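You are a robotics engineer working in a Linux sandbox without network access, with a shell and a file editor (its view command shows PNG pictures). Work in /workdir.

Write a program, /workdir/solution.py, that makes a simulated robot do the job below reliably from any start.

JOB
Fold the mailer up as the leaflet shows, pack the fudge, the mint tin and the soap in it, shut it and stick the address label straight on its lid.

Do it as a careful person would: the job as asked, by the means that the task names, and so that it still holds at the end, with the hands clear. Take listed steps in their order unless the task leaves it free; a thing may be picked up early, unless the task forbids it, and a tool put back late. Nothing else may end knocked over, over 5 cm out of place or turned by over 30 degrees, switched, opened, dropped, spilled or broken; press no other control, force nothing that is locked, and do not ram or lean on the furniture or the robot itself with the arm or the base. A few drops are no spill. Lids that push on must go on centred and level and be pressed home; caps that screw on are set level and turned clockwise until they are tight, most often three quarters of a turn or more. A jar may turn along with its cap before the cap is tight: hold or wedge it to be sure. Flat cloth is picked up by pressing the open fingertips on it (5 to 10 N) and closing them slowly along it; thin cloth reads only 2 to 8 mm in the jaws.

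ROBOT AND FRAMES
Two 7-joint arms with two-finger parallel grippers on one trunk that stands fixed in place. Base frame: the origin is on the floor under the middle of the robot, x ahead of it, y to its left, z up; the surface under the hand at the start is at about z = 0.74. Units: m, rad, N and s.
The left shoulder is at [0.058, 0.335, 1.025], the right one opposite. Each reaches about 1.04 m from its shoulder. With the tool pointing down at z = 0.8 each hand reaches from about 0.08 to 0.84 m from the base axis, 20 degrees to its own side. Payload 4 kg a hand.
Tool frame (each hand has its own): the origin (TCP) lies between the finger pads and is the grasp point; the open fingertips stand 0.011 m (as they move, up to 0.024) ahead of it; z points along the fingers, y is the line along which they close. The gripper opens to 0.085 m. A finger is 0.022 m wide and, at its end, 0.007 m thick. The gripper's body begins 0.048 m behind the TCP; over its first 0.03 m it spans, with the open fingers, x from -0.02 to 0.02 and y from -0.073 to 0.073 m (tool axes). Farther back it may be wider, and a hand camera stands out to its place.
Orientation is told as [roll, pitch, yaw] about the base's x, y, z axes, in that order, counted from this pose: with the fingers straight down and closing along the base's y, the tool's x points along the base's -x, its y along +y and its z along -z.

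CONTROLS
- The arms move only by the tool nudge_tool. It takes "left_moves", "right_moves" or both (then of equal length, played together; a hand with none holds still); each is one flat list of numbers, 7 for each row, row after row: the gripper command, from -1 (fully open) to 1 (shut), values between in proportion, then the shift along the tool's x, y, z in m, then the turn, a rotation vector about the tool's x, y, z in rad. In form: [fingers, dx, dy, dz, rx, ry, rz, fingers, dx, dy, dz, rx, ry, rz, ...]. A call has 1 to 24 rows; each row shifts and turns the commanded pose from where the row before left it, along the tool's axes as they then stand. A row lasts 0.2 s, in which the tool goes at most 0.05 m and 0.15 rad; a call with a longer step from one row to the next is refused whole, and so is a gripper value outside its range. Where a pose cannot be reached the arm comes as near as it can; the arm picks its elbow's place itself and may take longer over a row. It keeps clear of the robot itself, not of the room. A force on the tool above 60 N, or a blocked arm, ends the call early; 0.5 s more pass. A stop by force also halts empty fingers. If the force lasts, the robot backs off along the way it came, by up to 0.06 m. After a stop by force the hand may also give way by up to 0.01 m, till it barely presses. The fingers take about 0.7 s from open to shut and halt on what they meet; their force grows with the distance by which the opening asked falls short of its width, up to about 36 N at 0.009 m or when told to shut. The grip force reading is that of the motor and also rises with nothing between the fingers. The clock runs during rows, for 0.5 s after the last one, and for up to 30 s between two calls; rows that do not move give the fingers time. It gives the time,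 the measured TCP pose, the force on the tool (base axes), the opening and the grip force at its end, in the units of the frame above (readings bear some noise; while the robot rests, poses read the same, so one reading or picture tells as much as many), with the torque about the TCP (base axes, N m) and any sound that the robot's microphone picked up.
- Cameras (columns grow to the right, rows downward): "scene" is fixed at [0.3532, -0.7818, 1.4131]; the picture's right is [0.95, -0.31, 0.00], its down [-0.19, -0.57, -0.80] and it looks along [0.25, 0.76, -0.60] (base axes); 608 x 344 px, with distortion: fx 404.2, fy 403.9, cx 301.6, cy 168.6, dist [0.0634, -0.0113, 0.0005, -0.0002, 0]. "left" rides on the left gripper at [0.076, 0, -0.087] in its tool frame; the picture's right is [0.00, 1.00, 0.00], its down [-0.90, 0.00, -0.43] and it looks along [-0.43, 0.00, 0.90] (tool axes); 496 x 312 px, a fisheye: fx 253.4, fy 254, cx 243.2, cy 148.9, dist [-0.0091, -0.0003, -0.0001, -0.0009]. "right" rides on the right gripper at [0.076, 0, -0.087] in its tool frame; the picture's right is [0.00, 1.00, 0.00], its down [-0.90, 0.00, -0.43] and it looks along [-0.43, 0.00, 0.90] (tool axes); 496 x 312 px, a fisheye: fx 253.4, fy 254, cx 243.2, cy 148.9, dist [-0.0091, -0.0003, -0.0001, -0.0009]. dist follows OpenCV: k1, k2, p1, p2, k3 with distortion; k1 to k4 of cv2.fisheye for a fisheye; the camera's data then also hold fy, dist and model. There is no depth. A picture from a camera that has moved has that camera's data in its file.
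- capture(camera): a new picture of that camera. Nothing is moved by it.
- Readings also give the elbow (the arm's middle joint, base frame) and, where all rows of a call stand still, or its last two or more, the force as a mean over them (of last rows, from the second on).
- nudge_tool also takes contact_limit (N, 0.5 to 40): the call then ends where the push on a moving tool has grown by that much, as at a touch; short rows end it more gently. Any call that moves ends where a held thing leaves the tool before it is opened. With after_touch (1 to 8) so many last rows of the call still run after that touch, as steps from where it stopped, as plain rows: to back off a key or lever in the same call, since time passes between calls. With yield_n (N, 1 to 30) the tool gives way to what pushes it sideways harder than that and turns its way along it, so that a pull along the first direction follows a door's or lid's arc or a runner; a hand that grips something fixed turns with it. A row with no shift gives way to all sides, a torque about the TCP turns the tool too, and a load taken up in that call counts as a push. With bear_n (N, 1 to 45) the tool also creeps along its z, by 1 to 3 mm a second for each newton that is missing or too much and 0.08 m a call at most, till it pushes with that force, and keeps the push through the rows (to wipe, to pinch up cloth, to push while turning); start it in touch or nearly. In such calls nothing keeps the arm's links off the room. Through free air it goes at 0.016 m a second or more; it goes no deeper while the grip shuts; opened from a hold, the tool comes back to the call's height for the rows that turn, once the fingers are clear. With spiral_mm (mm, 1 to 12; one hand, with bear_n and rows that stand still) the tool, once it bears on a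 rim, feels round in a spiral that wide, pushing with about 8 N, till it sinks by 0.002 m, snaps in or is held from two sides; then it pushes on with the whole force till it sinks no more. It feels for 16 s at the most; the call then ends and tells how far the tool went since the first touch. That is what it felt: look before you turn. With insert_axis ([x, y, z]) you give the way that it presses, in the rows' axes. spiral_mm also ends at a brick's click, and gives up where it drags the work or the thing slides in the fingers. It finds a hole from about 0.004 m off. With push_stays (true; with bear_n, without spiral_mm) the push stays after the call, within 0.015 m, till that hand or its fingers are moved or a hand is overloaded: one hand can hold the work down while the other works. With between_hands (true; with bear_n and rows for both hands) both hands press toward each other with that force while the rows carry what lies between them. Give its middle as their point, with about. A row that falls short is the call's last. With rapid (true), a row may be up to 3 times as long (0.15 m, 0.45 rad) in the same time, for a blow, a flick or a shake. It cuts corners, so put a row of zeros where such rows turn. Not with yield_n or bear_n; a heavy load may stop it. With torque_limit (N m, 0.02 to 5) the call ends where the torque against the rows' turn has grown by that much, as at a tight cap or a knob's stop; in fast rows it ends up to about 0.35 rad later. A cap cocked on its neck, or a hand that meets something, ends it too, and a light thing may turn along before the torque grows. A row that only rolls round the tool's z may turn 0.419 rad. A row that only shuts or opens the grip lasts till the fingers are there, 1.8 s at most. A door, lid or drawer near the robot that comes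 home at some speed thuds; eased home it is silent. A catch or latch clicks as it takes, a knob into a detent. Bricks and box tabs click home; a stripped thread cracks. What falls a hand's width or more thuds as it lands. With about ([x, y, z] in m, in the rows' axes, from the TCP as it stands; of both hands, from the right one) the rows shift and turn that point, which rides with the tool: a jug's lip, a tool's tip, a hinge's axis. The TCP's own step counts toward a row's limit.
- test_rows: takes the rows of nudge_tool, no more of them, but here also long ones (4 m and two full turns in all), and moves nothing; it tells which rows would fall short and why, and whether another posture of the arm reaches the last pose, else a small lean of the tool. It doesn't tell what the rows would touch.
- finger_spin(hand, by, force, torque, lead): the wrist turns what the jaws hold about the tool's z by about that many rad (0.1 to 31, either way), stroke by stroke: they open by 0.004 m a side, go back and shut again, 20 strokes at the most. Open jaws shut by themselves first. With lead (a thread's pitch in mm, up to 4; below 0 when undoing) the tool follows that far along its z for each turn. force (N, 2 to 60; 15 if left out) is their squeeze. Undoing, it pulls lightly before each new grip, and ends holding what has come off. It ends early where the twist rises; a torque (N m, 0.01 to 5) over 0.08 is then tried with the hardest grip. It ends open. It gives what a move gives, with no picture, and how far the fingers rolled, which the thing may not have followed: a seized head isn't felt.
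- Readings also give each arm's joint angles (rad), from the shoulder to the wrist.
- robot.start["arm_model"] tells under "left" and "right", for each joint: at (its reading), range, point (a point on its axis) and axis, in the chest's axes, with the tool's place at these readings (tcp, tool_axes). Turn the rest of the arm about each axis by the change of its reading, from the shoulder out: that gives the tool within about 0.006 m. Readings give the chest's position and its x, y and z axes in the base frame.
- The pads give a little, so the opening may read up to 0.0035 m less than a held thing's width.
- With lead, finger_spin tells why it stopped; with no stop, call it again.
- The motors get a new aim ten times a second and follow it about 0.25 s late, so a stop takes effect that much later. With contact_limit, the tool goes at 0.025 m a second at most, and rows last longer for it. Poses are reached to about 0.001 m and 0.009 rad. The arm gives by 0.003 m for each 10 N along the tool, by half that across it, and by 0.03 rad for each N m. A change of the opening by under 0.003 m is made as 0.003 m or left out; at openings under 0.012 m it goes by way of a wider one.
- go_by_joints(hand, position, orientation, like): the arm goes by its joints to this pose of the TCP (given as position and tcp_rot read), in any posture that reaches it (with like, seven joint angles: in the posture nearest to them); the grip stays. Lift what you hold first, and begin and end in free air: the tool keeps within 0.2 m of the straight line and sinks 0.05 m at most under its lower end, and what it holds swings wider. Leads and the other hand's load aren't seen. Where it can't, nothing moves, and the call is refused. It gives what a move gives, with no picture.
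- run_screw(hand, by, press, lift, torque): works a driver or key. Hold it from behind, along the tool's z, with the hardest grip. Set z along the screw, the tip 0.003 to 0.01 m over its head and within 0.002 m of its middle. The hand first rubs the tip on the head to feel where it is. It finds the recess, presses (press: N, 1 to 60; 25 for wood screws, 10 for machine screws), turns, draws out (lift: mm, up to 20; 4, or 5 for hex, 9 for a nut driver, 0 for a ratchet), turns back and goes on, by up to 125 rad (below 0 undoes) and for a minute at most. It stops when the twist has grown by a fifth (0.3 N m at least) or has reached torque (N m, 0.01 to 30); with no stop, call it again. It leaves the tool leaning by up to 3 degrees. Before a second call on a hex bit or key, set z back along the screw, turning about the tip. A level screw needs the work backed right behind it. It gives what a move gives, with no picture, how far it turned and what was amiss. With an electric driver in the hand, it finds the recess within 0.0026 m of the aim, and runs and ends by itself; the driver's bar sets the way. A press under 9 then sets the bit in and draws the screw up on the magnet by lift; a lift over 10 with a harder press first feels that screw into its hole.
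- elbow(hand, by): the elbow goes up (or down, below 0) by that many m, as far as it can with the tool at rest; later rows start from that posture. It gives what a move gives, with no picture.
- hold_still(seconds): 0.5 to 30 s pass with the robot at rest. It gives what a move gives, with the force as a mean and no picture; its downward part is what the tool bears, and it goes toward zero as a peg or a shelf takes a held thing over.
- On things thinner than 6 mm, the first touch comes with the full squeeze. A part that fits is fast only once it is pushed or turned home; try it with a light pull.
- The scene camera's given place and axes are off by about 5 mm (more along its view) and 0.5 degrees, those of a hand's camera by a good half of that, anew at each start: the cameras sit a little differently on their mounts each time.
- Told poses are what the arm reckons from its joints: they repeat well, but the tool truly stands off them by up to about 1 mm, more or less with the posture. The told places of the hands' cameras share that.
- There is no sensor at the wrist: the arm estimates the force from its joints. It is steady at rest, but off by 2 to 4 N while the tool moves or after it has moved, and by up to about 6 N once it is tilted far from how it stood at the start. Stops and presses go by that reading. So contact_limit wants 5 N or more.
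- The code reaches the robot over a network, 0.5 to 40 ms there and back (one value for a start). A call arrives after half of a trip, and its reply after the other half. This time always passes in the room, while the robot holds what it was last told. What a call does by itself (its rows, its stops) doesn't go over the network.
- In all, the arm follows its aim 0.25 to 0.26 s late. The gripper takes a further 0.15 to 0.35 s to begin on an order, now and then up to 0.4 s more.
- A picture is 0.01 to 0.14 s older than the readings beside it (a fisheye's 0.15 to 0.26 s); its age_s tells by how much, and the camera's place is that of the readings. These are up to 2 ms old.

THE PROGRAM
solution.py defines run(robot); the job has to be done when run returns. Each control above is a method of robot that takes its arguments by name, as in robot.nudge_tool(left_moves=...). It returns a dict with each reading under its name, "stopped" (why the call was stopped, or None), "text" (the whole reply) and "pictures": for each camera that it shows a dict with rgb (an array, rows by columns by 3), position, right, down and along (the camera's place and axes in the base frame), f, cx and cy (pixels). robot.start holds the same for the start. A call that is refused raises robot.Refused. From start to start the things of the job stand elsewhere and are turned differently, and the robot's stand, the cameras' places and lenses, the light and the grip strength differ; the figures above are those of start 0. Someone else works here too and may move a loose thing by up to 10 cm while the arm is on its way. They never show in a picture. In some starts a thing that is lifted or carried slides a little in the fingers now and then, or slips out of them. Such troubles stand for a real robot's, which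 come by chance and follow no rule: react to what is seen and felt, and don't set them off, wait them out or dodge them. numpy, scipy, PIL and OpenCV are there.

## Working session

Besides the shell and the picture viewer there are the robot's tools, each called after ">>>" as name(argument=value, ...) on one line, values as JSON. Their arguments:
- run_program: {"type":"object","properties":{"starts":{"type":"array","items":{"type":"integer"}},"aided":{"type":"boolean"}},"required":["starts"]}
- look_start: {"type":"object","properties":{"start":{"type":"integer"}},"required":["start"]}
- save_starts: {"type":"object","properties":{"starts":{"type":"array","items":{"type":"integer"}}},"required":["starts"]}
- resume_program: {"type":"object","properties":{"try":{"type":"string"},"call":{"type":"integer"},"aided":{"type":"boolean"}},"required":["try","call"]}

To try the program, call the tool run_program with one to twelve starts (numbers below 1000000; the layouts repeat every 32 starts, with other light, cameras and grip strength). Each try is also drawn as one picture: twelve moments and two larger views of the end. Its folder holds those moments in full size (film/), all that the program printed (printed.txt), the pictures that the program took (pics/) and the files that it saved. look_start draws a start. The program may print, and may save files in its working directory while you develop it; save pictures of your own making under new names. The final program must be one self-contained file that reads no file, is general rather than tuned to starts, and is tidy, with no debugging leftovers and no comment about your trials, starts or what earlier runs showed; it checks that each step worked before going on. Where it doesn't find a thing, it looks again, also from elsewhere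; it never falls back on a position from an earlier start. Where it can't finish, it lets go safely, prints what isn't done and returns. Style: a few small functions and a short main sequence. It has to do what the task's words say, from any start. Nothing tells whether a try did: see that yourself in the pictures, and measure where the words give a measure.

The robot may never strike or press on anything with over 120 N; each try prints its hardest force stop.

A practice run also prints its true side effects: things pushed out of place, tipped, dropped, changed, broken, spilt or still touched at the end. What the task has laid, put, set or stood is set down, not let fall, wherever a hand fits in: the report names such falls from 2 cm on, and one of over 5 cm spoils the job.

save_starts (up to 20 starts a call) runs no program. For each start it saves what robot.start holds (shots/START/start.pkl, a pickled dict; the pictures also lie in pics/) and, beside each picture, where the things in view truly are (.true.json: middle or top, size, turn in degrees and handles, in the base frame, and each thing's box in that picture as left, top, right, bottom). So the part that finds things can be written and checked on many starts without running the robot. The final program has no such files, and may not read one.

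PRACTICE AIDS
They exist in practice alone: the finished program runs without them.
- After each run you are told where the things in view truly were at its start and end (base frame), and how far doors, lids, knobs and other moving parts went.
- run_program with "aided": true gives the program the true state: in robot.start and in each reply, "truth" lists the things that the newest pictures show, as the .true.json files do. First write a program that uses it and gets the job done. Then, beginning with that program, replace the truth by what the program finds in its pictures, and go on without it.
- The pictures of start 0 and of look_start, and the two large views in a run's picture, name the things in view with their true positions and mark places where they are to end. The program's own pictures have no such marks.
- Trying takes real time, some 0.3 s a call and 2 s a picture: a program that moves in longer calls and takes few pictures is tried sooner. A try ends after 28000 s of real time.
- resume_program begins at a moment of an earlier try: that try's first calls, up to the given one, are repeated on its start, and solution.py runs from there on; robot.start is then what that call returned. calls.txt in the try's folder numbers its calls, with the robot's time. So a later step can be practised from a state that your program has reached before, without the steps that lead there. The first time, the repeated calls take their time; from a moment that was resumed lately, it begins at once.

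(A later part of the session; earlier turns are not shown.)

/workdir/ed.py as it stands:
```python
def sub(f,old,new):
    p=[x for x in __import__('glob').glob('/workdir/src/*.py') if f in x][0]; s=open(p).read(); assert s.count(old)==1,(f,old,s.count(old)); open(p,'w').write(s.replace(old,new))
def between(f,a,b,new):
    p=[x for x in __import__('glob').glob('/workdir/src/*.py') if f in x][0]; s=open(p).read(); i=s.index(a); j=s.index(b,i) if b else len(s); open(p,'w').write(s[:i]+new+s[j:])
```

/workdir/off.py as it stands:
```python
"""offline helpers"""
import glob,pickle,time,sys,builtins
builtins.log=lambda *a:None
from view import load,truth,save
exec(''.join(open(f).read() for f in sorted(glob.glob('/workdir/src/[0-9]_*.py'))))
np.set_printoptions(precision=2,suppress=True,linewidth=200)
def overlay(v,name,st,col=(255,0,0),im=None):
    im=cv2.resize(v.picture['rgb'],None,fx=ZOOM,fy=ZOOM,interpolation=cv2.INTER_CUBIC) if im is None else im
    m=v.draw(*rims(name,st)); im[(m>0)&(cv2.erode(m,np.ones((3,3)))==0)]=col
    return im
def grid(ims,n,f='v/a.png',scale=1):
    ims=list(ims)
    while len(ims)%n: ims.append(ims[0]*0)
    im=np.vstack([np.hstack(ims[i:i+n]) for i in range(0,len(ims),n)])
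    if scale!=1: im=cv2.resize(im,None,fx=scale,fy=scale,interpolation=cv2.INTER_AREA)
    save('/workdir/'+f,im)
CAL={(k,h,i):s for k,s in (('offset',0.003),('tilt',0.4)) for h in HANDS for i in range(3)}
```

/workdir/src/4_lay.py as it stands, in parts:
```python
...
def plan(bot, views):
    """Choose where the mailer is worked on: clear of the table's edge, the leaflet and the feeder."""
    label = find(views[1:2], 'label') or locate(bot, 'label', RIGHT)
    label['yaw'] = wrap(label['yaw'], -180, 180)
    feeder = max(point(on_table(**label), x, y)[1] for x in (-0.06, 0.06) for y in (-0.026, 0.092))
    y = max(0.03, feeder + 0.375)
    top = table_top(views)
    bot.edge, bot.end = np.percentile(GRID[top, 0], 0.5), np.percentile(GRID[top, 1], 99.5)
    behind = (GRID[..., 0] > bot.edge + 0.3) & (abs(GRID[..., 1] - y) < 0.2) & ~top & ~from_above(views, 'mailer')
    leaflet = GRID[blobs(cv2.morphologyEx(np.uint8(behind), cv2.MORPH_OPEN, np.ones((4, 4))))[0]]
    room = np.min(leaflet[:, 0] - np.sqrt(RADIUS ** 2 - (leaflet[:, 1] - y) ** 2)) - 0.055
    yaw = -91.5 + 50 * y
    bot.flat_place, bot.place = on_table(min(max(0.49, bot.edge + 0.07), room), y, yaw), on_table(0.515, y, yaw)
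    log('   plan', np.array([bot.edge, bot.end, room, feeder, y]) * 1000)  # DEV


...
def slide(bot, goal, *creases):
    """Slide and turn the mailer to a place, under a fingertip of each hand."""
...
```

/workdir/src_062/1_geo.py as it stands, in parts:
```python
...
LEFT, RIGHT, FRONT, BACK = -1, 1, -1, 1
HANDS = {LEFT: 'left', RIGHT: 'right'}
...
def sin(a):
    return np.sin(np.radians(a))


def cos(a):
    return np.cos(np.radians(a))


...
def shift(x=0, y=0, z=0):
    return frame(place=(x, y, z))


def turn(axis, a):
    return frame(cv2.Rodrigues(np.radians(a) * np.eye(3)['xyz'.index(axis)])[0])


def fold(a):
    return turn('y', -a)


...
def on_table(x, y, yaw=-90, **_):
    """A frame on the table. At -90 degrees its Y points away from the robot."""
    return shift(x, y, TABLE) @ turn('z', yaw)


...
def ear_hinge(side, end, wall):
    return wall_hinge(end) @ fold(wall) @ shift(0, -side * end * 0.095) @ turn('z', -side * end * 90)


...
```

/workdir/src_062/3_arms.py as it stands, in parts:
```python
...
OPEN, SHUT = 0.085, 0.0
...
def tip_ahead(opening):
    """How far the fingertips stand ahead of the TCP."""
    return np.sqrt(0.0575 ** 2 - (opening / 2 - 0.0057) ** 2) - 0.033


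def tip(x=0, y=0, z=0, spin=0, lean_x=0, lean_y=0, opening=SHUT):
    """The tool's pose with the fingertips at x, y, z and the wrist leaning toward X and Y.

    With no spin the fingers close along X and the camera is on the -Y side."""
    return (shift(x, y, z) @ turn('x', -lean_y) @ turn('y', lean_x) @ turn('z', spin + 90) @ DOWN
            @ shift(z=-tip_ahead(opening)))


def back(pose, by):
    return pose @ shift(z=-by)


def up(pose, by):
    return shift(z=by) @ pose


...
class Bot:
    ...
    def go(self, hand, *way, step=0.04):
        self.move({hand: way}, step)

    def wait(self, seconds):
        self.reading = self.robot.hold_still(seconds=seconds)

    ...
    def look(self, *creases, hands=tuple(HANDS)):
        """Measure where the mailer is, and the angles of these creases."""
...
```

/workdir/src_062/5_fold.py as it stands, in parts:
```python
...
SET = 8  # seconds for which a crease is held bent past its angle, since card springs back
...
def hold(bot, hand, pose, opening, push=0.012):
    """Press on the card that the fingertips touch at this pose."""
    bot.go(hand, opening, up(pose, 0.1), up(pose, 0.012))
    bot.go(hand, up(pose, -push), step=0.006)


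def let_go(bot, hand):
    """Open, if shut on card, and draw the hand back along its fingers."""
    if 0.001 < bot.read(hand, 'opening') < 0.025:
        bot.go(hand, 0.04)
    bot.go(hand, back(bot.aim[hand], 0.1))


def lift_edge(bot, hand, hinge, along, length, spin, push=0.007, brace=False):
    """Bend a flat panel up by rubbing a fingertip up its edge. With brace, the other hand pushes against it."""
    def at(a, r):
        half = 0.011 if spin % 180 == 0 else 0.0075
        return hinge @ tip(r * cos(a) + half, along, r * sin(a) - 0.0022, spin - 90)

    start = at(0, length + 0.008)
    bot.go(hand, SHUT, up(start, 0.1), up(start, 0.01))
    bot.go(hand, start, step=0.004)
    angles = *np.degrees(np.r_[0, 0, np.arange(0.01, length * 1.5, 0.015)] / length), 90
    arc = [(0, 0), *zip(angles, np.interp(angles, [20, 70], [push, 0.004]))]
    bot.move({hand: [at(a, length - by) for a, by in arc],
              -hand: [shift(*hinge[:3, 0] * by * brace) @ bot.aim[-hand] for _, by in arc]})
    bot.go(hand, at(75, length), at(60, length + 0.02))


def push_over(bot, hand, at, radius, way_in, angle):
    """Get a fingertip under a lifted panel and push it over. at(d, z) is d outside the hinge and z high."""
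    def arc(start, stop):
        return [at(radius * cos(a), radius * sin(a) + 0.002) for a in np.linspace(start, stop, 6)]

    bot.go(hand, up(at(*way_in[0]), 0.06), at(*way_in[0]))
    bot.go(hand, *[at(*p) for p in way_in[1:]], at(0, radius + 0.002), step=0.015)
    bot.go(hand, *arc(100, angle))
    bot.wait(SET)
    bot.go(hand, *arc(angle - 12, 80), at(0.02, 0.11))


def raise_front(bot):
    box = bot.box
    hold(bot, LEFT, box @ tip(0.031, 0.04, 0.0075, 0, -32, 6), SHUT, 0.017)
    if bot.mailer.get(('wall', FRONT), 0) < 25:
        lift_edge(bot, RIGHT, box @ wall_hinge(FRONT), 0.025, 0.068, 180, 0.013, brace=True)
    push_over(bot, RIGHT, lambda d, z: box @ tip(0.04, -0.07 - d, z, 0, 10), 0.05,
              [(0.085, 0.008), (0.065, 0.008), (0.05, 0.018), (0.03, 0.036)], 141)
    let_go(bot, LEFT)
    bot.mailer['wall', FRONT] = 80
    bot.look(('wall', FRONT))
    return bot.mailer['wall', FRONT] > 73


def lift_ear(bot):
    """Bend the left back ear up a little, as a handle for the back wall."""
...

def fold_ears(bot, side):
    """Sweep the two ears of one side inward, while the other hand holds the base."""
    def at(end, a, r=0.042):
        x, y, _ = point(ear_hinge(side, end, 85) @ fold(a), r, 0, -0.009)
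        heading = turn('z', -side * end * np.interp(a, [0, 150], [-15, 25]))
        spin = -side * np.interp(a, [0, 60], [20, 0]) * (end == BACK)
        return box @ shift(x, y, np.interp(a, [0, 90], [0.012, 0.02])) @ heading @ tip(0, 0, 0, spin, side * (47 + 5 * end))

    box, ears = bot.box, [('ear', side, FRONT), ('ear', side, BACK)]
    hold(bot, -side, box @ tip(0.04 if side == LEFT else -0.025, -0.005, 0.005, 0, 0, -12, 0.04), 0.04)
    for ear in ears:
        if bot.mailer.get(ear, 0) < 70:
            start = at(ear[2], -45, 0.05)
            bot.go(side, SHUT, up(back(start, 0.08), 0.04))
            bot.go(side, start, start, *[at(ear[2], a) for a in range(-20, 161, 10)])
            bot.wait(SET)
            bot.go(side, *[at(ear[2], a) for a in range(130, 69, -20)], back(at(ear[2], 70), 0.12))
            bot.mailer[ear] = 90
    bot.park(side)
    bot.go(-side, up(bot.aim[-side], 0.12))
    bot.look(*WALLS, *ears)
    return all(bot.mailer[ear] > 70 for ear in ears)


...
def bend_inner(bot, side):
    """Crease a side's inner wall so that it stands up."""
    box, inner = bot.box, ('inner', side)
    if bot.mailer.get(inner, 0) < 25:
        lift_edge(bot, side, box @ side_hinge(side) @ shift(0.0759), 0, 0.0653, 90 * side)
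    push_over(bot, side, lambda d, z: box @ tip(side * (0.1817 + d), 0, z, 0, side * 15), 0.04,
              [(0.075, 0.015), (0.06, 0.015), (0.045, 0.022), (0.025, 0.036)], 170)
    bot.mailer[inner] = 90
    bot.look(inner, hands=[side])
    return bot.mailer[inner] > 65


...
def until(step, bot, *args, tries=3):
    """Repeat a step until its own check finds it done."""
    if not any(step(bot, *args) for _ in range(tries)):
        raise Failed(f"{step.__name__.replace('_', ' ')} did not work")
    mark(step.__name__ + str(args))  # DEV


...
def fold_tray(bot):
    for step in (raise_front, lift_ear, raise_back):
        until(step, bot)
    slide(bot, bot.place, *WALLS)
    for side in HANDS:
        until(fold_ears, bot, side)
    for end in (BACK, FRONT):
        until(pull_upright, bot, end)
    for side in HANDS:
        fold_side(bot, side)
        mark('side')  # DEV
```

View /workdir/v/a.png

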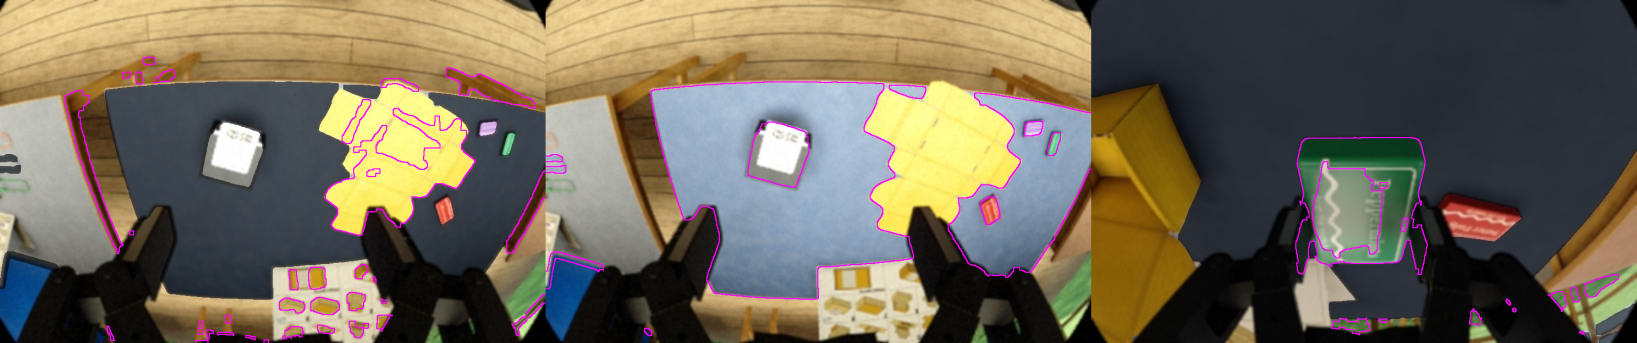

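```bash
cd /workdir; python3 - <<'E'
from ed import *
between('fold','def lift_edge','def push_over','''def lift_edge(bot, hand, hinge, along, length, spin):
    """Bend a flat panel up by rubbing a fingertip up its edge."""
    def at(a, r):
        return hinge @ tip(r * cos(a) + 0.0075, along, r * sin(a) - 0.0022, spin)

    start = at(0, length + 0.008)
    bot.go(hand, SHUT, up(start, 0.1), up(start, 0.01))
    bot.go(hand, start, step=0.004)
    arc = np.degrees(np.r_[0, 0, np.arange(0.01, length * 1.5, 0.015)] / length)
    bot.go(hand, at(0, length), *[at(a, length - np.interp(a, [20, 70], [0.007, 0.004])) for a in (*arc, 90)])
    bot.go(hand, at(75, length), at(60, length + 0.02))


''')
sub('fold','0.0653, 90 * side)','0.0653, 90 * side - 90)')
between('fold','def raise_front','def fold_ears','''def lift_ear(bot, end):
    """Bend a wall's left ear up a little, as a handle."""
    box, ear = bot.box, ('ear', LEFT, end)
    way = [box @ tip(-0.22, 0, 0.2, 90), box @ tip(-0.17, end * 0.088, 0.12, 180)]
    bot.go(LEFT, SHUT, *way)
    hold(bot, RIGHT, box @ tip(0, end * 0.088, 0.0055, 0, 25), SHUT)
    lift_edge(bot, LEFT, box @ ear_hinge(LEFT, end, 0), -end * 0.029, 0.053, 0)
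    bot.go(LEFT, *way[::-1])
    let_go(bot, RIGHT)
    bot.mailer[ear] = 40
    bot.look(('wall', -end), ear)
    return bot.mailer[ear] > 25


def raise_wall(bot, end):
    """Pinch the lifted ear and swing its wall up and over."""
    def at(a):
        plate = ear_hinge(LEFT, end, a) @ fold(np.interp(a, [0, 80, 100, 147], [45, 0, -3, -18]))
        pinch = shift(0.016, -end * 0.038) @ turn('z', -end * 22) @ fold(90) @ turn('z', -end * 90)
        return back(box @ plate @ pinch, tip_ahead(SHUT))

    box, ear, now = bot.box, ('ear', LEFT, end), max(bot.mailer.get(('wall', end), 0), 0)
    clear = box @ tip(-0.24, 0, 0.2, 90, -20)
    bot.go(LEFT, 0.025, clear, back(at(now), 0.06))
    bot.go(LEFT, at(now), step=0.015)
    bot.go(LEFT, SHUT)
    bot.go(LEFT, *map(at, np.linspace(now, 146, 19)[1:]))
    bot.wait(SET)
    bot.go(LEFT, *map(at, np.linspace(134, 82, 9)))
    bot.go(LEFT, 0.04)
    bot.go(LEFT, back(at(82), 0.06), clear)
    bot.mailer.update({('wall', end): 80, ear: 5})
    bot.look(('wall', end), ear)
    return bot.mailer['wall', end] > 73


''')
sub('fold',"bot.look(('wall', -end), ear)","bot.look(ear)")
sub('fold',"max(bot.mailer.get(('wall', end), 0), 0)","bot.mailer.get(('wall', end), 0)")
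between('fold',"    for step in (raise_front, lift_ear","    for side in HANDS:\n        until(fold_ears",'''    for end, next_place in ((BACK, bot.far_place), (FRONT, bot.place)):
        until(lift_ear, bot, end)
        until(raise_wall, bot, end)
        slide(bot, next_place, ('wall', end))
''')
sub('lay',"    bot.flat_place, bot.place = on_table(min(max(0.49, bot.edge + 0.07), room), y, yaw), on_table(0.515, y, yaw)\n","""    bot.flat_place, bot.far_place, bot.place = (
        on_table(x, y, yaw) for x in (min(max(0.49, bot.edge + 0.07), room), max(0.555, bot.edge + 0.115), 0.515))
""")
E
cat mock2.py; cat mock.py | head -70
```

```text
"""kinematic dry run with IK for the src/ program"""
from off import *
import mock, builtins
from scipy.optimize import lsq_linear
builtins.mark=lambda *a:None
AM=load(0)['arm_model']
def fk(h,q):
    m=AM[h]; T=shift(z=1.025); P=[];A=[]
    for a,p,d in zip(np.array(m['axis']),np.array(m['point']),q-np.array(m['at'])):
        P.append(point(T,*p)); A.append(T[:3,:3]@a); R=cv2.Rodrigues(a/norm(a)*d)[0]; T=T@frame(R,p-R@p)
    T=T@frame(np.array(m['tool_axes']).T,m['tcp']); A=np.array(A)
    return T,np.r_[np.cross(A,point(T)-P).T,A.T]
REST={'left':np.array([-.3,.55,-.9,1.5,.45,1.35,2.5]),'right':np.array([.22,.37,-.45,1.4,.16,1.41,2.47])}
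def ik(h,q,G):
    lo,hi=np.array(AM[h]['range']).T; W=np.array([1,1,1,.3,.3,.3])
    for i in range(12):
        T,J=fk(h,q); e=np.r_[point(G)-point(T),T[:3,:3]@twist(T,G)]
        if i>1 and norm(e*W)<1e-4: break
        pull=(REST[h]-q)*np.array([1,1,1,1,1,0,0])*(0.02 if i==0 else 0)
        q=q+lsq_linear(np.r_[J*W[:,None],0.02*np.eye(7)],np.r_[e*W,0.02*pull],(np.maximum(lo-q,-.3)-1e-9,np.minimum(hi-q,.3)+1e-9),method='bvls').x
    return q,norm(e[:3]),norm(e[3:])
class M2(mock.Mock):
    def __init__(s,verbose=0):
        s.q={h:REST[h].copy() for h in REST}; s.v=verbose; s.bad=[]
        mock.Mock.__init__(s,0,0,0)
        for h in REST: s.T[h]=fk(h,s.q[h])[0]
        s.start=s.reply()
    def reply(s):
        r=mock.Mock.reply(s); r['text']='heard: click'
        for h in REST: r[h+'_joint angles']=s.q[h]; r[h+'_grip_force']=4; r[h+'_opening']=s.w[h]
        return r
    def nudge_tool(s,**k):
        M={h:np.reshape(k[h+'_moves'],(-1,7)) for h in REST if h+'_moves' in k}
        best=(1,); short={h:(0,0) for h in M}; low={h:(1,'') for h in M}; mar={h:(9,0) for h in M}
        for i in range(len(next(iter(M.values())))):
            for h in M:
                r=M[h][i]; s.T[h]=s.T[h]@frame(cv2.Rodrigues(r[4:])[0],r[1:4]); s.w[h]=(1-r[0])*.0425
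                assert norm(r[1:4])<=.05 and norm(r[4:])<=.15
                s.q[h],a,b=ik(h,s.q[h],s.T[h]); short[h]=max(short[h],(a,b))
                g=np.abs(np.array(AM[h]["range"])-s.q[h][:,None]).min(1)[:6]; mar[h]=min(mar[h],(g.min(),g.argmin()+1))
                P,N=mock.world(s.T[h],s.w[h]); m=N!='pad'; j=P[m,2].argmin(); low[h]=min(low[h],(P[m,2][j]-.74,str(N[m][j])))
            best=min(best,mock.clearance(s.T['left'],s.w['left'],s.T['right'],s.w['right'])); s.t+=.2
        s.t+=.5; o=''
        if best[0]<.006: o+=f' HANDS {best[0]*1000:.0f} {best[1]}-{best[2]}'
        for h in M:
            if short[h][0]>.0007: o+=f' SHORT {h} {short[h][0]*1000:.0f}mm {short[h][1]:.2f}'
            if mar[h][0]<.1: o+=f' J{mar[h][1]} {h}'
            if low[h][0]<.007: o+=f' LOW {h} {low[h][0]*1000:.0f} {low[h][1]}'
        if o: s.bad.append(o)
        if (o and s.v>=0) or s.v>0:
            f=sys._getframe(1)
            while f.f_code.co_name in('move','go','play'): f=f.f_back
            print(f'{f.f_code.co_name}+{f.f_lineno-f.f_code.co_firstlineno}',o,*[h[0]+str(s.q[h].round(1)) for h in M])
        return s.reply()
def fake_look(s,*creases,hands=tuple(HANDS)):
    s.move({h:[s.perch(h)] for h in hands}); s.mailer['agreement']=1; return []
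Bot.look=fake_look
def newbot(x,y,yaw=-90,v=0):
    b=Bot(M2(v)); b.mailer=dict(x=x,y=y,yaw=yaw); b.place=on_table(x,y,yaw); b.move({h:[overview(h)] for h in HANDS}); b.park(); return b
if __name__=='__main__':
    b=newbot(*map(float,sys.argv[1:5]))
    for f in sys.argv[5:]: eval(f if '(' in f else f+'(b)')
    print('time',round(b.robot.t))
"""kinematic dry run: python3 mock.py x y yaw  (solution.py) -> reach / hand-hand clearance per call"""
import sys, numpy as np
from scipy.spatial import cKDTree
from scipy.spatial.transform import Rotation as Rot
DOWN = np.diag([-1.0, 1.0, -1.0])
def boxp(x0,x1,y0,y1,z0,z1,d=0.006):
    g=[np.linspace(a,b,max(2,int(abs(b-a)/d)+1)) for a,b in((x0,x1),(y0,y1),(z0,z1))]
    I=np.stack(np.meshgrid(*[np.arange(len(a)) for a in g],indexing='ij'),-1).reshape(-1,3)
    keep=((I==0)|(I==[len(a)-1 for a in g])).any(1)
    return np.stack(np.meshgrid(*g,indexing='ij'),-1).reshape(-1,3)[keep]
_c={}
def cloud(w):
    w=round(w,2)
    if w in _c: return _c[w]
    t=np.sqrt(0.0575**2-(w/2-0.0057)**2)-0.033; P=[];N=[]
    def add(n,p): P.append(p); N.extend([n]*len(p))
    for s in(1,-1):
        add('pad',boxp(-.011,.011,s*w/2,s*(w/2+.0075),t-.04,t))
        a=np.array([w/2+.031,t-.047]); b=np.array([.062+.011*min(1,w/.04),-.064-.02*w/.085])
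        for k in np.linspace(0,1,9):
            y,z=a+k*(b-a); add('link',boxp(-.019,.019,s*(y-.025),s*y,z-.002,z+.002))
    th=np.linspace(0,6.28,36)
    for z in np.arange(-.32,-.047,.008):
        r=.047 if z<-.14 else .04
        add('body',np.c_[(r if z<-.078 else .02)*np.cos(th),r*np.sin(th),th*0+z])
    add('cam',boxp(.058,.096,-.02,.02,-.115,-.078)); add('bracket',boxp(.04,.085,-.025,.025,-.17,-.11))
    add('box',boxp(-.07,-.04,-.02,.02,-.125,-.095))
    _c[w]=np.vstack(P),np.array(N); return _c[w]
SH={'left':np.array([.058,.335,1.025]),'right':np.array([.058,-.335,1.025])}
def reach(h,T):
    W=T[:3,3]-.3095*T[:3,2]; d=np.linalg.norm(W-SH[h]); return min(d-.245,.733-d)
def world(T,w): P,N=cloud(w); return P@T[:3,:3].T+T[:3,3],N
def clearance(TL,wl,TR,wr):
    A,NA=world(TL,wl);B,NB=world(TR,wr); d,i=cKDTree(A).query(B,distance_upper_bound=.05); k=d.argmin()
    return (d[k],NA[i[k]],NB[k]) if np.isfinite(d[k]) else (.05,'','')
class Mock:
    class Refused(Exception): pass
    def __init__(s,x,y,yaw):
        s.T={h:np.eye(4) for h in SH}; s.w={h:.085 for h in SH}; s.t=0; s.n=0; s.yaw={h:0 for h in SH}
        for h,p in(('left',[.5,.25,1.0]),('right',[.45,-.25,1.05])): s.T[h][:3,:3]=DOWN; s.T[h][:3,3]=p
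        s.truth=[dict(name='mailer',centre=[x,y,.741],yaw=yaw,tilt=0)]; s.start=s.reply()
    def reply(s):
        r=dict(time_s=s.t,stopped=None,text='time_s',truth=s.truth,pictures={c:{} for c in('left','right','scene')})
        for h in SH: r.update({h+'_position':s.T[h][:3,3].copy(),h+'_tcp_rot':Rot.from_matrix(s.T[h][:3,:3]@DOWN).as_euler('xyz'),h+'_opening':s.w[h],h+'_ft_force':[0,0,0],h+'_joint angles':[0]*7,h+'_elbow':[2]*3})
        return r
    def capture(s,camera): return s.reply()
    def hold_still(s,seconds): s.t+=seconds; return s.reply()
    def nudge_tool(s,**k):
        M={h:np.reshape(k[h+'_moves'],(-1,7)) for h in SH if h+'_moves' in k}; s.n+=1
        best=(1,);rc={h:1 for h in M};low={h:(1,'') for h in M}
        for i in range(len(next(iter(M.values())))):
            for h in M:
                r=M[h][i];D=np.eye(4);D[:3,3]=r[1:4];D[:3,:3]=Rot.from_rotvec(r[4:]).as_matrix(); s.T[h]=s.T[h]@D; s.w[h]=(1-r[0])*.0425
                s.yaw[h]-=np.degrees(r[6])
                rc[h]=min(rc[h],reach(h,s.T[h])); P,N=world(s.T[h],s.w[h]); m=N!='pad'; j=P[m,2].argmin(); low[h]=min(low[h],(P[m,2][j]-.74,str(N[m][j])))
            best=min(best,clearance(s.T['left'],s.w['left'],s.T['right'],s.w['right'])); s.t+=.2
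        s.t+=.5; o=''
        if best[0]<.015: o+=f' HANDS {best[0]*1000:.0f} {best[1]}-{best[2]}'
        for h in M:
            if rc[h]<.02: o+=f' REACH {h} {rc[h]*1000:.0f}'
            if low[h][0]<.015: o+=f' LOW {h} {low[h][0]*1000:.0f} {low[h][1]}'
            y=s.yaw[h]*(1 if h=='left' else -1)
            if not -45<y<295: o+=f' YAW {h} {s.yaw[h]:.0f}'
        if o:
            f=sys._getframe(); ln=[]
            while f:
                if f.f_code.co_filename=='solution.py' and f.f_code.co_name!='go': ln.append(f'{f.f_code.co_name}:{f.f_lineno}')
                if f.f_code.co_name=='go': ln.append(repr(f.f_locals.get('tag')))
                f=f.f_back
            print(' '.join(ln),o)
```

```bash
cd /workdir && ls && wc -l src/*
```

```text
base.py
clear.py
col.py
dev.py
e1.py
e10.py
e2.py
e3.py
e4.py
e5.py
e6.py
e7.py
e8.py
e9.py
e_label1_full.py
e_label2.py
e_pack.py
ed.py
ev.py
ev2.py
hook.py
lg
lg2
log.txt
map32.py
mk
mk2
mock.py
mock2.py
model.py
mv
mv0.py
off.py
outline.py
pics
runs
sh2.py
sheet.py
shots
shots.pkl
solution.py
src
src_055
src_056
src_062
st1.py
start0
t1.py
t2.py
t3.py
t4.py
t5.py
t6.py
t7.py
v
view.py
x1.py
x2.py
  139 src/1_geo.py
  153 src/2_see.py
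  161 src/3_arms.py
  188 src/4_lay.py
  236 src/5_fold.py
   43 src/6_pack.py
   98 src/7_shut.py
  110 src/8_label.py
   31 src/9_main.py
 1159 total
```

```bash
cd /workdir && cat src/1_geo* src/2_see*
```

```text
"""Fold a mailer, pack three goods in it, shut it and label it.

Poses are 4 x 4 matrices, lengths are in m and angles in degrees. The mailer's frame lies on the
table under the middle of its base: X to its right, Y to its back, z up. A hand and the side of the
mailer that it works on are both told by a sign: LEFT or RIGHT.
"""
import contextlib
import functools
import re

import cv2
import numpy as np
from numpy.linalg import inv, norm
from scipy.ndimage import map_coordinates
from scipy.spatial.transform import Rotation

LEFT, RIGHT, FRONT, BACK = -1, 1, -1, 1
HANDS = {LEFT: 'left', RIGHT: 'right'}
TABLE = 0.74
CARD = 0.0025
GOODS = {'mint tin': (0.080, 0.048), 'soap': (0.074, 0.046), 'fudge': (0.110, 0.054)}
GOODS_HEIGHT = 0.016
LABEL, FEEDER_HEIGHT = (0.076, 0.100), 0.0758


class Failed(Exception):
    """A step of the job could not be done."""


class Slipped(Failed):
    """What a hand carried has left its fingers."""


# ---------------------------------------------------------------- geometry

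def sin(a):
    return np.sin(np.radians(a))


def cos(a):
    return np.cos(np.radians(a))


def frame(rotation=np.eye(3), place=(0, 0, 0)):
    pose = np.eye(4)
    pose[:3, :3], pose[:3, 3] = rotation, place
    return pose


def shift(x=0, y=0, z=0):
    return frame(place=(x, y, z))


def turn(axis, a):
    return frame(cv2.Rodrigues(np.radians(a) * np.eye(3)['xyz'.index(axis)])[0])


def fold(a):
    return turn('y', -a)


def point(pose, x=0, y=0, z=0):
    return (pose @ [x, y, z, 1])[:3]


def on_table(x, y, yaw=-90, **_):
    """A frame on the table. At -90 degrees its Y points away from the robot."""
    return shift(x, y, TABLE) @ turn('z', yaw)


def twist(a, b):
    return Rotation.from_matrix(a[:3, :3].T @ b[:3, :3]).as_rotvec()


def blend(a, b, t):
    return frame(a[:3, :3] @ cv2.Rodrigues(t * twist(a, b))[0], point(a) + t * (point(b) - point(a)))


def wrap(a, low=-180, period=360):
    return (a - low) % period + low


# ---------------------------------------------------------------- the things' shapes

def wall_hinge(end):
    return shift(0, end * 0.059, CARD / 2) @ turn('z', end * 90)


def side_hinge(side):
    return shift(side * 0.0983, 0, CARD / 2) @ turn('z', 90 - side * 90)


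def ear_hinge(side, end, wall):
    return wall_hinge(end) @ fold(wall) @ shift(0, -side * end * 0.095) @ turn('z', -side * end * 90)


def plates(name, state):
    """A thing as plates (frame, outline in mm, thickness); state holds the mailer's crease angles."""
    def strip(length, half, start=0):
        return (start, -half), (length, -half), (length, half), (start, half)

    def crease(*key):
        return fold(state.get(key, 0))

    if name != 'mailer':
        size, z, thick = (LABEL, FEEDER_HEIGHT, 0) if name == 'label' else (GOODS[name], GOODS_HEIGHT / 2, GOODS_HEIGHT)
        return [(shift(z=z + state.get('z', 0)), strip(500 * size[0], 500 * size[1], -500 * size[0]), thick)]
    ear = (0, 2), (49, 2.5), (53, 6), (53, 50.5), (29, 64.5), (0, 66)
    wing = (0, 2.5), (9, 4.5), (22, 10.5), (35, 20.5), (46, 33), (59, 52), (59, 87), (0, 108)
    flap = (0, -81.5), (42, -81.5), (56, -75.5), (62, -61.5), (62, 61.5), (56, 75.5), (42, 81.5), (0, 81.5)
    lid = wall_hinge(BACK) @ crease('wall', BACK) @ shift(0.069) @ crease('lid')
    parts = [(shift(z=CARD / 2), strip(98.3, 59, -98.3)), (lid, strip(114.7, 87)),
             (lid @ shift(0.1147) @ crease('flap'), flap)]
    for s in (-1, 1):
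        outer = side_hinge(s) @ crease('outer', s)
        top = outer @ shift(0.069) @ crease('top', s)
        parts += [(wall_hinge(s) @ crease('wall', s), strip(68.5 + s / 2, 95)), (outer, strip(69, 59)),
                  (top, strip(6.9, 55.5)), (top @ shift(0.0069) @ crease('inner', s), strip(65.3, 53)),
                  (lid @ shift(0, -s * 0.087) @ turn('z', -s * 90) @ crease('wing', s), [(x, s * y) for x, y in wing])]
        parts += [(ear_hinge(s, end, state.get(('wall', end), 0)) @ crease('ear', s, end),
                   [(x, s * end * y) for x, y in ear]) for end in (FRONT, BACK)]
    return [(pose, outline, CARD) for pose, outline in parts]


@functools.lru_cache(None)
def rim(outline, thick):
    """Points along a plate's edge, on both faces."""
    corners = np.array(outline) / 1000
    edge = np.vstack([np.linspace(a, b, int(norm(b - a) / 0.004) + 1, endpoint=False)
                      for a, b in zip(corners, np.roll(corners, -1, 0))])
    return np.array([(x, y, z, 1) for z in (-thick / 2, thick / 2) for x, y in edge])


def rims(name, state):
    """The edge points of all of a thing's plates in the base frame, and where each plate's points end."""
    place = on_table(state['x'], state['y'], state['yaw'])
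    each = [rim(tuple(outline), thick) @ (place @ pose)[:3].T for pose, outline, thick in plates(name, state)]
    return np.vstack(each), np.cumsum([len(points) for points in each])[:-1]


# ---------------------------------------------------------------- seeing

ZOOM = 2
# Ranges of hue and saturation and the least brightness, in a picture balanced so that the table is grey.
COLOURS = {'table': [((0, 360), (0, 0.13), 0.3), ((180, 240), (0, 0.45), 0.25)],
           'mailer': [((36, 55), (0.62, 1), 0.5), ((12, 40), (0.86, 1), 0.15)],
           'mint tin': [((80, 150), (0.22, 1), 0.2)], 'soap': [((248, 350), (0.19, 1), 0.25)],
           'fudge': [((-10, 15), (0.45, 1), 0.25)], 'label': [((0, 60), (0.1, 0.45), 1.45)]}


def distance_to(mask):
    return cv2.distanceTransform(np.uint8(~mask), cv2.DIST_L2, 5)


def blobs(mask):
    """The mask's connected patches, largest first."""
    _, labels, stats, _ = cv2.connectedComponentsWithStats(np.uint8(mask), connectivity=4)
    return [labels == i + 1 for i in np.argsort(-stats[1:, cv2.CC_STAT_AREA])[:6]]


class View:
    """A hand camera's picture. mounts holds how far each camera sits off its told place."""

    def __init__(self, hand, picture, mounts):
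        self.hand, self.picture, self.mounts = hand, picture, mounts
        self.told = frame(np.array([picture[k] for k in ('right', 'down', 'along')]).T, picture['position'])
        rgb = cv2.resize(cv2.GaussianBlur(np.float32(picture['rgb']), (0, 0), 0.6), None, fx=ZOOM, fy=ZOOM)
        r, g, b = cv2.split(rgb)
        blue = (b > np.maximum(1.08 * r, g)) & (b > 40) & (b < 2.5 * r)
        table = np.median(rgb[blue], 0) if blue.any() else 150
        self.hue, self.sat, self.light = cv2.split(cv2.cvtColor(rgb / table, cv2.COLOR_RGB2HSV))

    def mask(self, name):
        return np.any([(wrap(self.hue, hue[0]) <= hue[1]) & (sat[0] <= self.sat) & (self.sat <= sat[1]) & (self.light > light)
                       for hue, sat, light in COLOURS[name]], 0)

    def sides(self, name):
        """+1 where the picture shows the thing, -1 where it shows what lies behind it, 0 where it can't tell."""
        thing, behind = self.mask(name), True
        if name != 'label':
            tint, reach = self.sat * self.light, np.ones((9, 9))
            peak = cv2.dilate(tint * thing, reach)
            thing, behind = thing | (peak > 0) & (tint > peak / 2), cv2.dilate(np.uint8(self.mask('table')), reach)
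        return np.where(cv2.morphologyEx(np.uint8(thing), cv2.MORPH_CLOSE, np.ones((5, 5))), 1, -np.int8(behind))

    def pixels(self, points, trial=()):
        mounts = {**self.mounts, **dict(trial)}
        off = np.array([mounts.get((kind, self.hand, i), 0.0) for kind in ('offset', 'tilt') for i in range(3)])
        camera = self.told @ frame(cv2.Rodrigues(np.radians(off[3:]))[0], off[:3])
        x, y, z = ((points - point(camera)) @ camera[:3, :3]).T
        p, r = self.picture, np.hypot(x, y) + 1e-9
        angle = np.minimum(np.arctan2(r, z), 1.4)
        scale = angle * np.polyval([*p['dist'][::-1], 1], angle ** 2) / r
        return (np.stack([p['f'] * x * scale + p['cx'], p['fy'] * y * scale + p['cy']], 1) + 0.5) * ZOOM - 0.5

    def sample(self, image, points, trial=(), order=0):
        return map_coordinates(image, self.pixels(points, trial).T[::-1], order=order)

    def draw(self, points, ends, trial=()):
        image = np.zeros(self.hue.shape, np.uint8)
        for plate in np.split(np.int32(np.round(self.pixels(points, trial) * 16)), ends):
            cv2.fillConvexPoly(image, cv2.convexHull(plate), 1, shift=4)
        return image


def coverage(views, name):
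    """A function that tells how well the thing, in a given state, covers its colour and nothing else."""
    sides = [np.float32(view.sides(name)) for view in views]

    def score(state):
        shape = rims(name, state)
        return sum(cv2.sumElems(cv2.copyTo(side, view.draw(*shape)))[0] for view, side in zip(views, sides))
    return score


def fit(views, name, state, spread):
    """Lay the thing's outline on its outline in the views. spread tells how unsure each free value is.

    The new state's agreement is the share of the visible outline that matches."""
    keys, scale = list(spread), np.array(list(spread.values()))
    start, x = np.array([state.get(key, 0) for key in keys]), np.zeros(len(keys) + len(views))
    sides = [view.sides(name) for view in views]
    near = [(distance_to(side > 0), distance_to(side < 0)) for side in sides]
    fields = [cv2.GaussianBlur(a - b, (0, 0), 1) / ZOOM for a, b in near]
    visible = [distance_to((side == 0) & (a + b > 6 * ZOOM)) > abs(a - b) for side, (a, b) in zip(sides, near)]

    def trial(x):
        return {**state, **dict(zip(keys, start + x[:len(keys)] * scale))}

    def misses(x, chosen):
        points = rims(name, trial(x))[0]
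        return np.concatenate([view.sample(field, points[on], trial(x), 1) + 0.3 * swell
                               for view, field, on, swell in zip(views, fields, chosen, x[len(keys):])])

    for slack in (8, 5, 3, 2, 1.5, 1, 0.7, 0.7, 0.7):
        points, ends = rims(name, trial(x))
        inner = [cv2.erode(cv2.dilate(view.draw(points, ends, trial(x)), np.ones((7, 7))), np.ones((9, 9)))
                 for view in views]
        chosen = [view.sample(seen & (core == 0), points, trial(x)) for view, seen, core in zip(views, visible, inner)]
        miss = misses(x, chosen)
        if len(miss) < 20:
            return {**state, 'agreement': 0}
        slope = np.array([(misses(x + 0.02 * unit, chosen) - miss) / 0.02 for unit in np.eye(len(x))])
        weighted = slope * 0.2 / (1 + (miss / slack) ** 2) ** 2
        x -= np.linalg.solve(weighted @ slope.T + np.eye(len(x)), weighted @ miss + x)
    return {**trial(x), 'agreement': np.mean(abs(miss) < 3)}


GRID = np.mgrid[0.2:1.2:0.004, -0.8:0.9:0.004].transpose(1, 2, 0)
PLACE = {'x': 0.02, 'y': 0.02, 'yaw': 5}


def from_above(views, name, z=0):
    """Which cells of GRID, at this height over the table, show the thing's colour in any of the views."""
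    cells = np.c_[GRID.reshape(-1, 2), np.full(GRID.size // 2, TABLE + z)]
    return np.any([view.sample(view.mask(name), cells) for view in views], 0).reshape(GRID.shape[:2])


def table_top(views):
    """The cells of GRID where the table is seen."""
    blue = from_above(views, 'table')
    return blue & blobs(cv2.medianBlur(np.uint8(blue | from_above(views, 'mailer')), 9))[0]


def track(views, name, state, creases=()):
    """The state near this one, with new angles for these creases, that fits the views best."""
    score, span, expected = coverage(views, name), {'x': 0.03, 'y': 0.03, 'yaw': 10}, state
    for key in [*span, *creases] * 2:
        now, doubt = (state[key], 0) if key in span else (expected.get(key, 0), 8)
        values = now + span[key] * np.linspace(-1, 1, 15) if key in span else [now, *range(0, 126, 5)]
        state = max(({**state, key: v} for v in values), key=lambda s: score(s) - doubt * abs(s[key] - now))
    return fit(views, name, state, {**PLACE, **dict.fromkeys(creases, 8)})


def best(states, least=0.82):
    """The state that agrees best with its views, or None if none agrees well enough."""
    log('   best', [round(float(s['agreement']), 2) for s in states if s]) if not any(s and s['agreement'] > 0.9 for s in states) else 0  # DEV
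    return max((s for s in states if s and s['agreement'] > least), key=lambda s: s['agreement'], default=None)


def find(views, name, state=()):
    """Find a thing anywhere on the table. None if it isn't seen."""
    table, found = GRID[table_top(views)], []
    z, most = {'mailer': (0, 1e5), 'label': (FEEDER_HEIGHT, 700)}.get(name, (GOODS_HEIGHT, 800))
    for blob in blobs(cv2.medianBlur(np.uint8(from_above(views, name, z)), 5))[:1 if name == 'mailer' else 6]:
        middle = GRID[blob].mean(0)
        if 60 < blob.sum() < most and np.all((table.min(0) < middle) & (middle < table.max(0))):
            places = {yaw: point(on_table(*middle, yaw), 0, -0.05 * (name == 'mailer')) for yaw in range(-180, 180, 6)}
            guess = max((dict(state, x=p[0], y=p[1], yaw=yaw) for yaw, p in places.items()), key=coverage(views, name))
            found.append(track(views, name, guess))
    return best(found)
```

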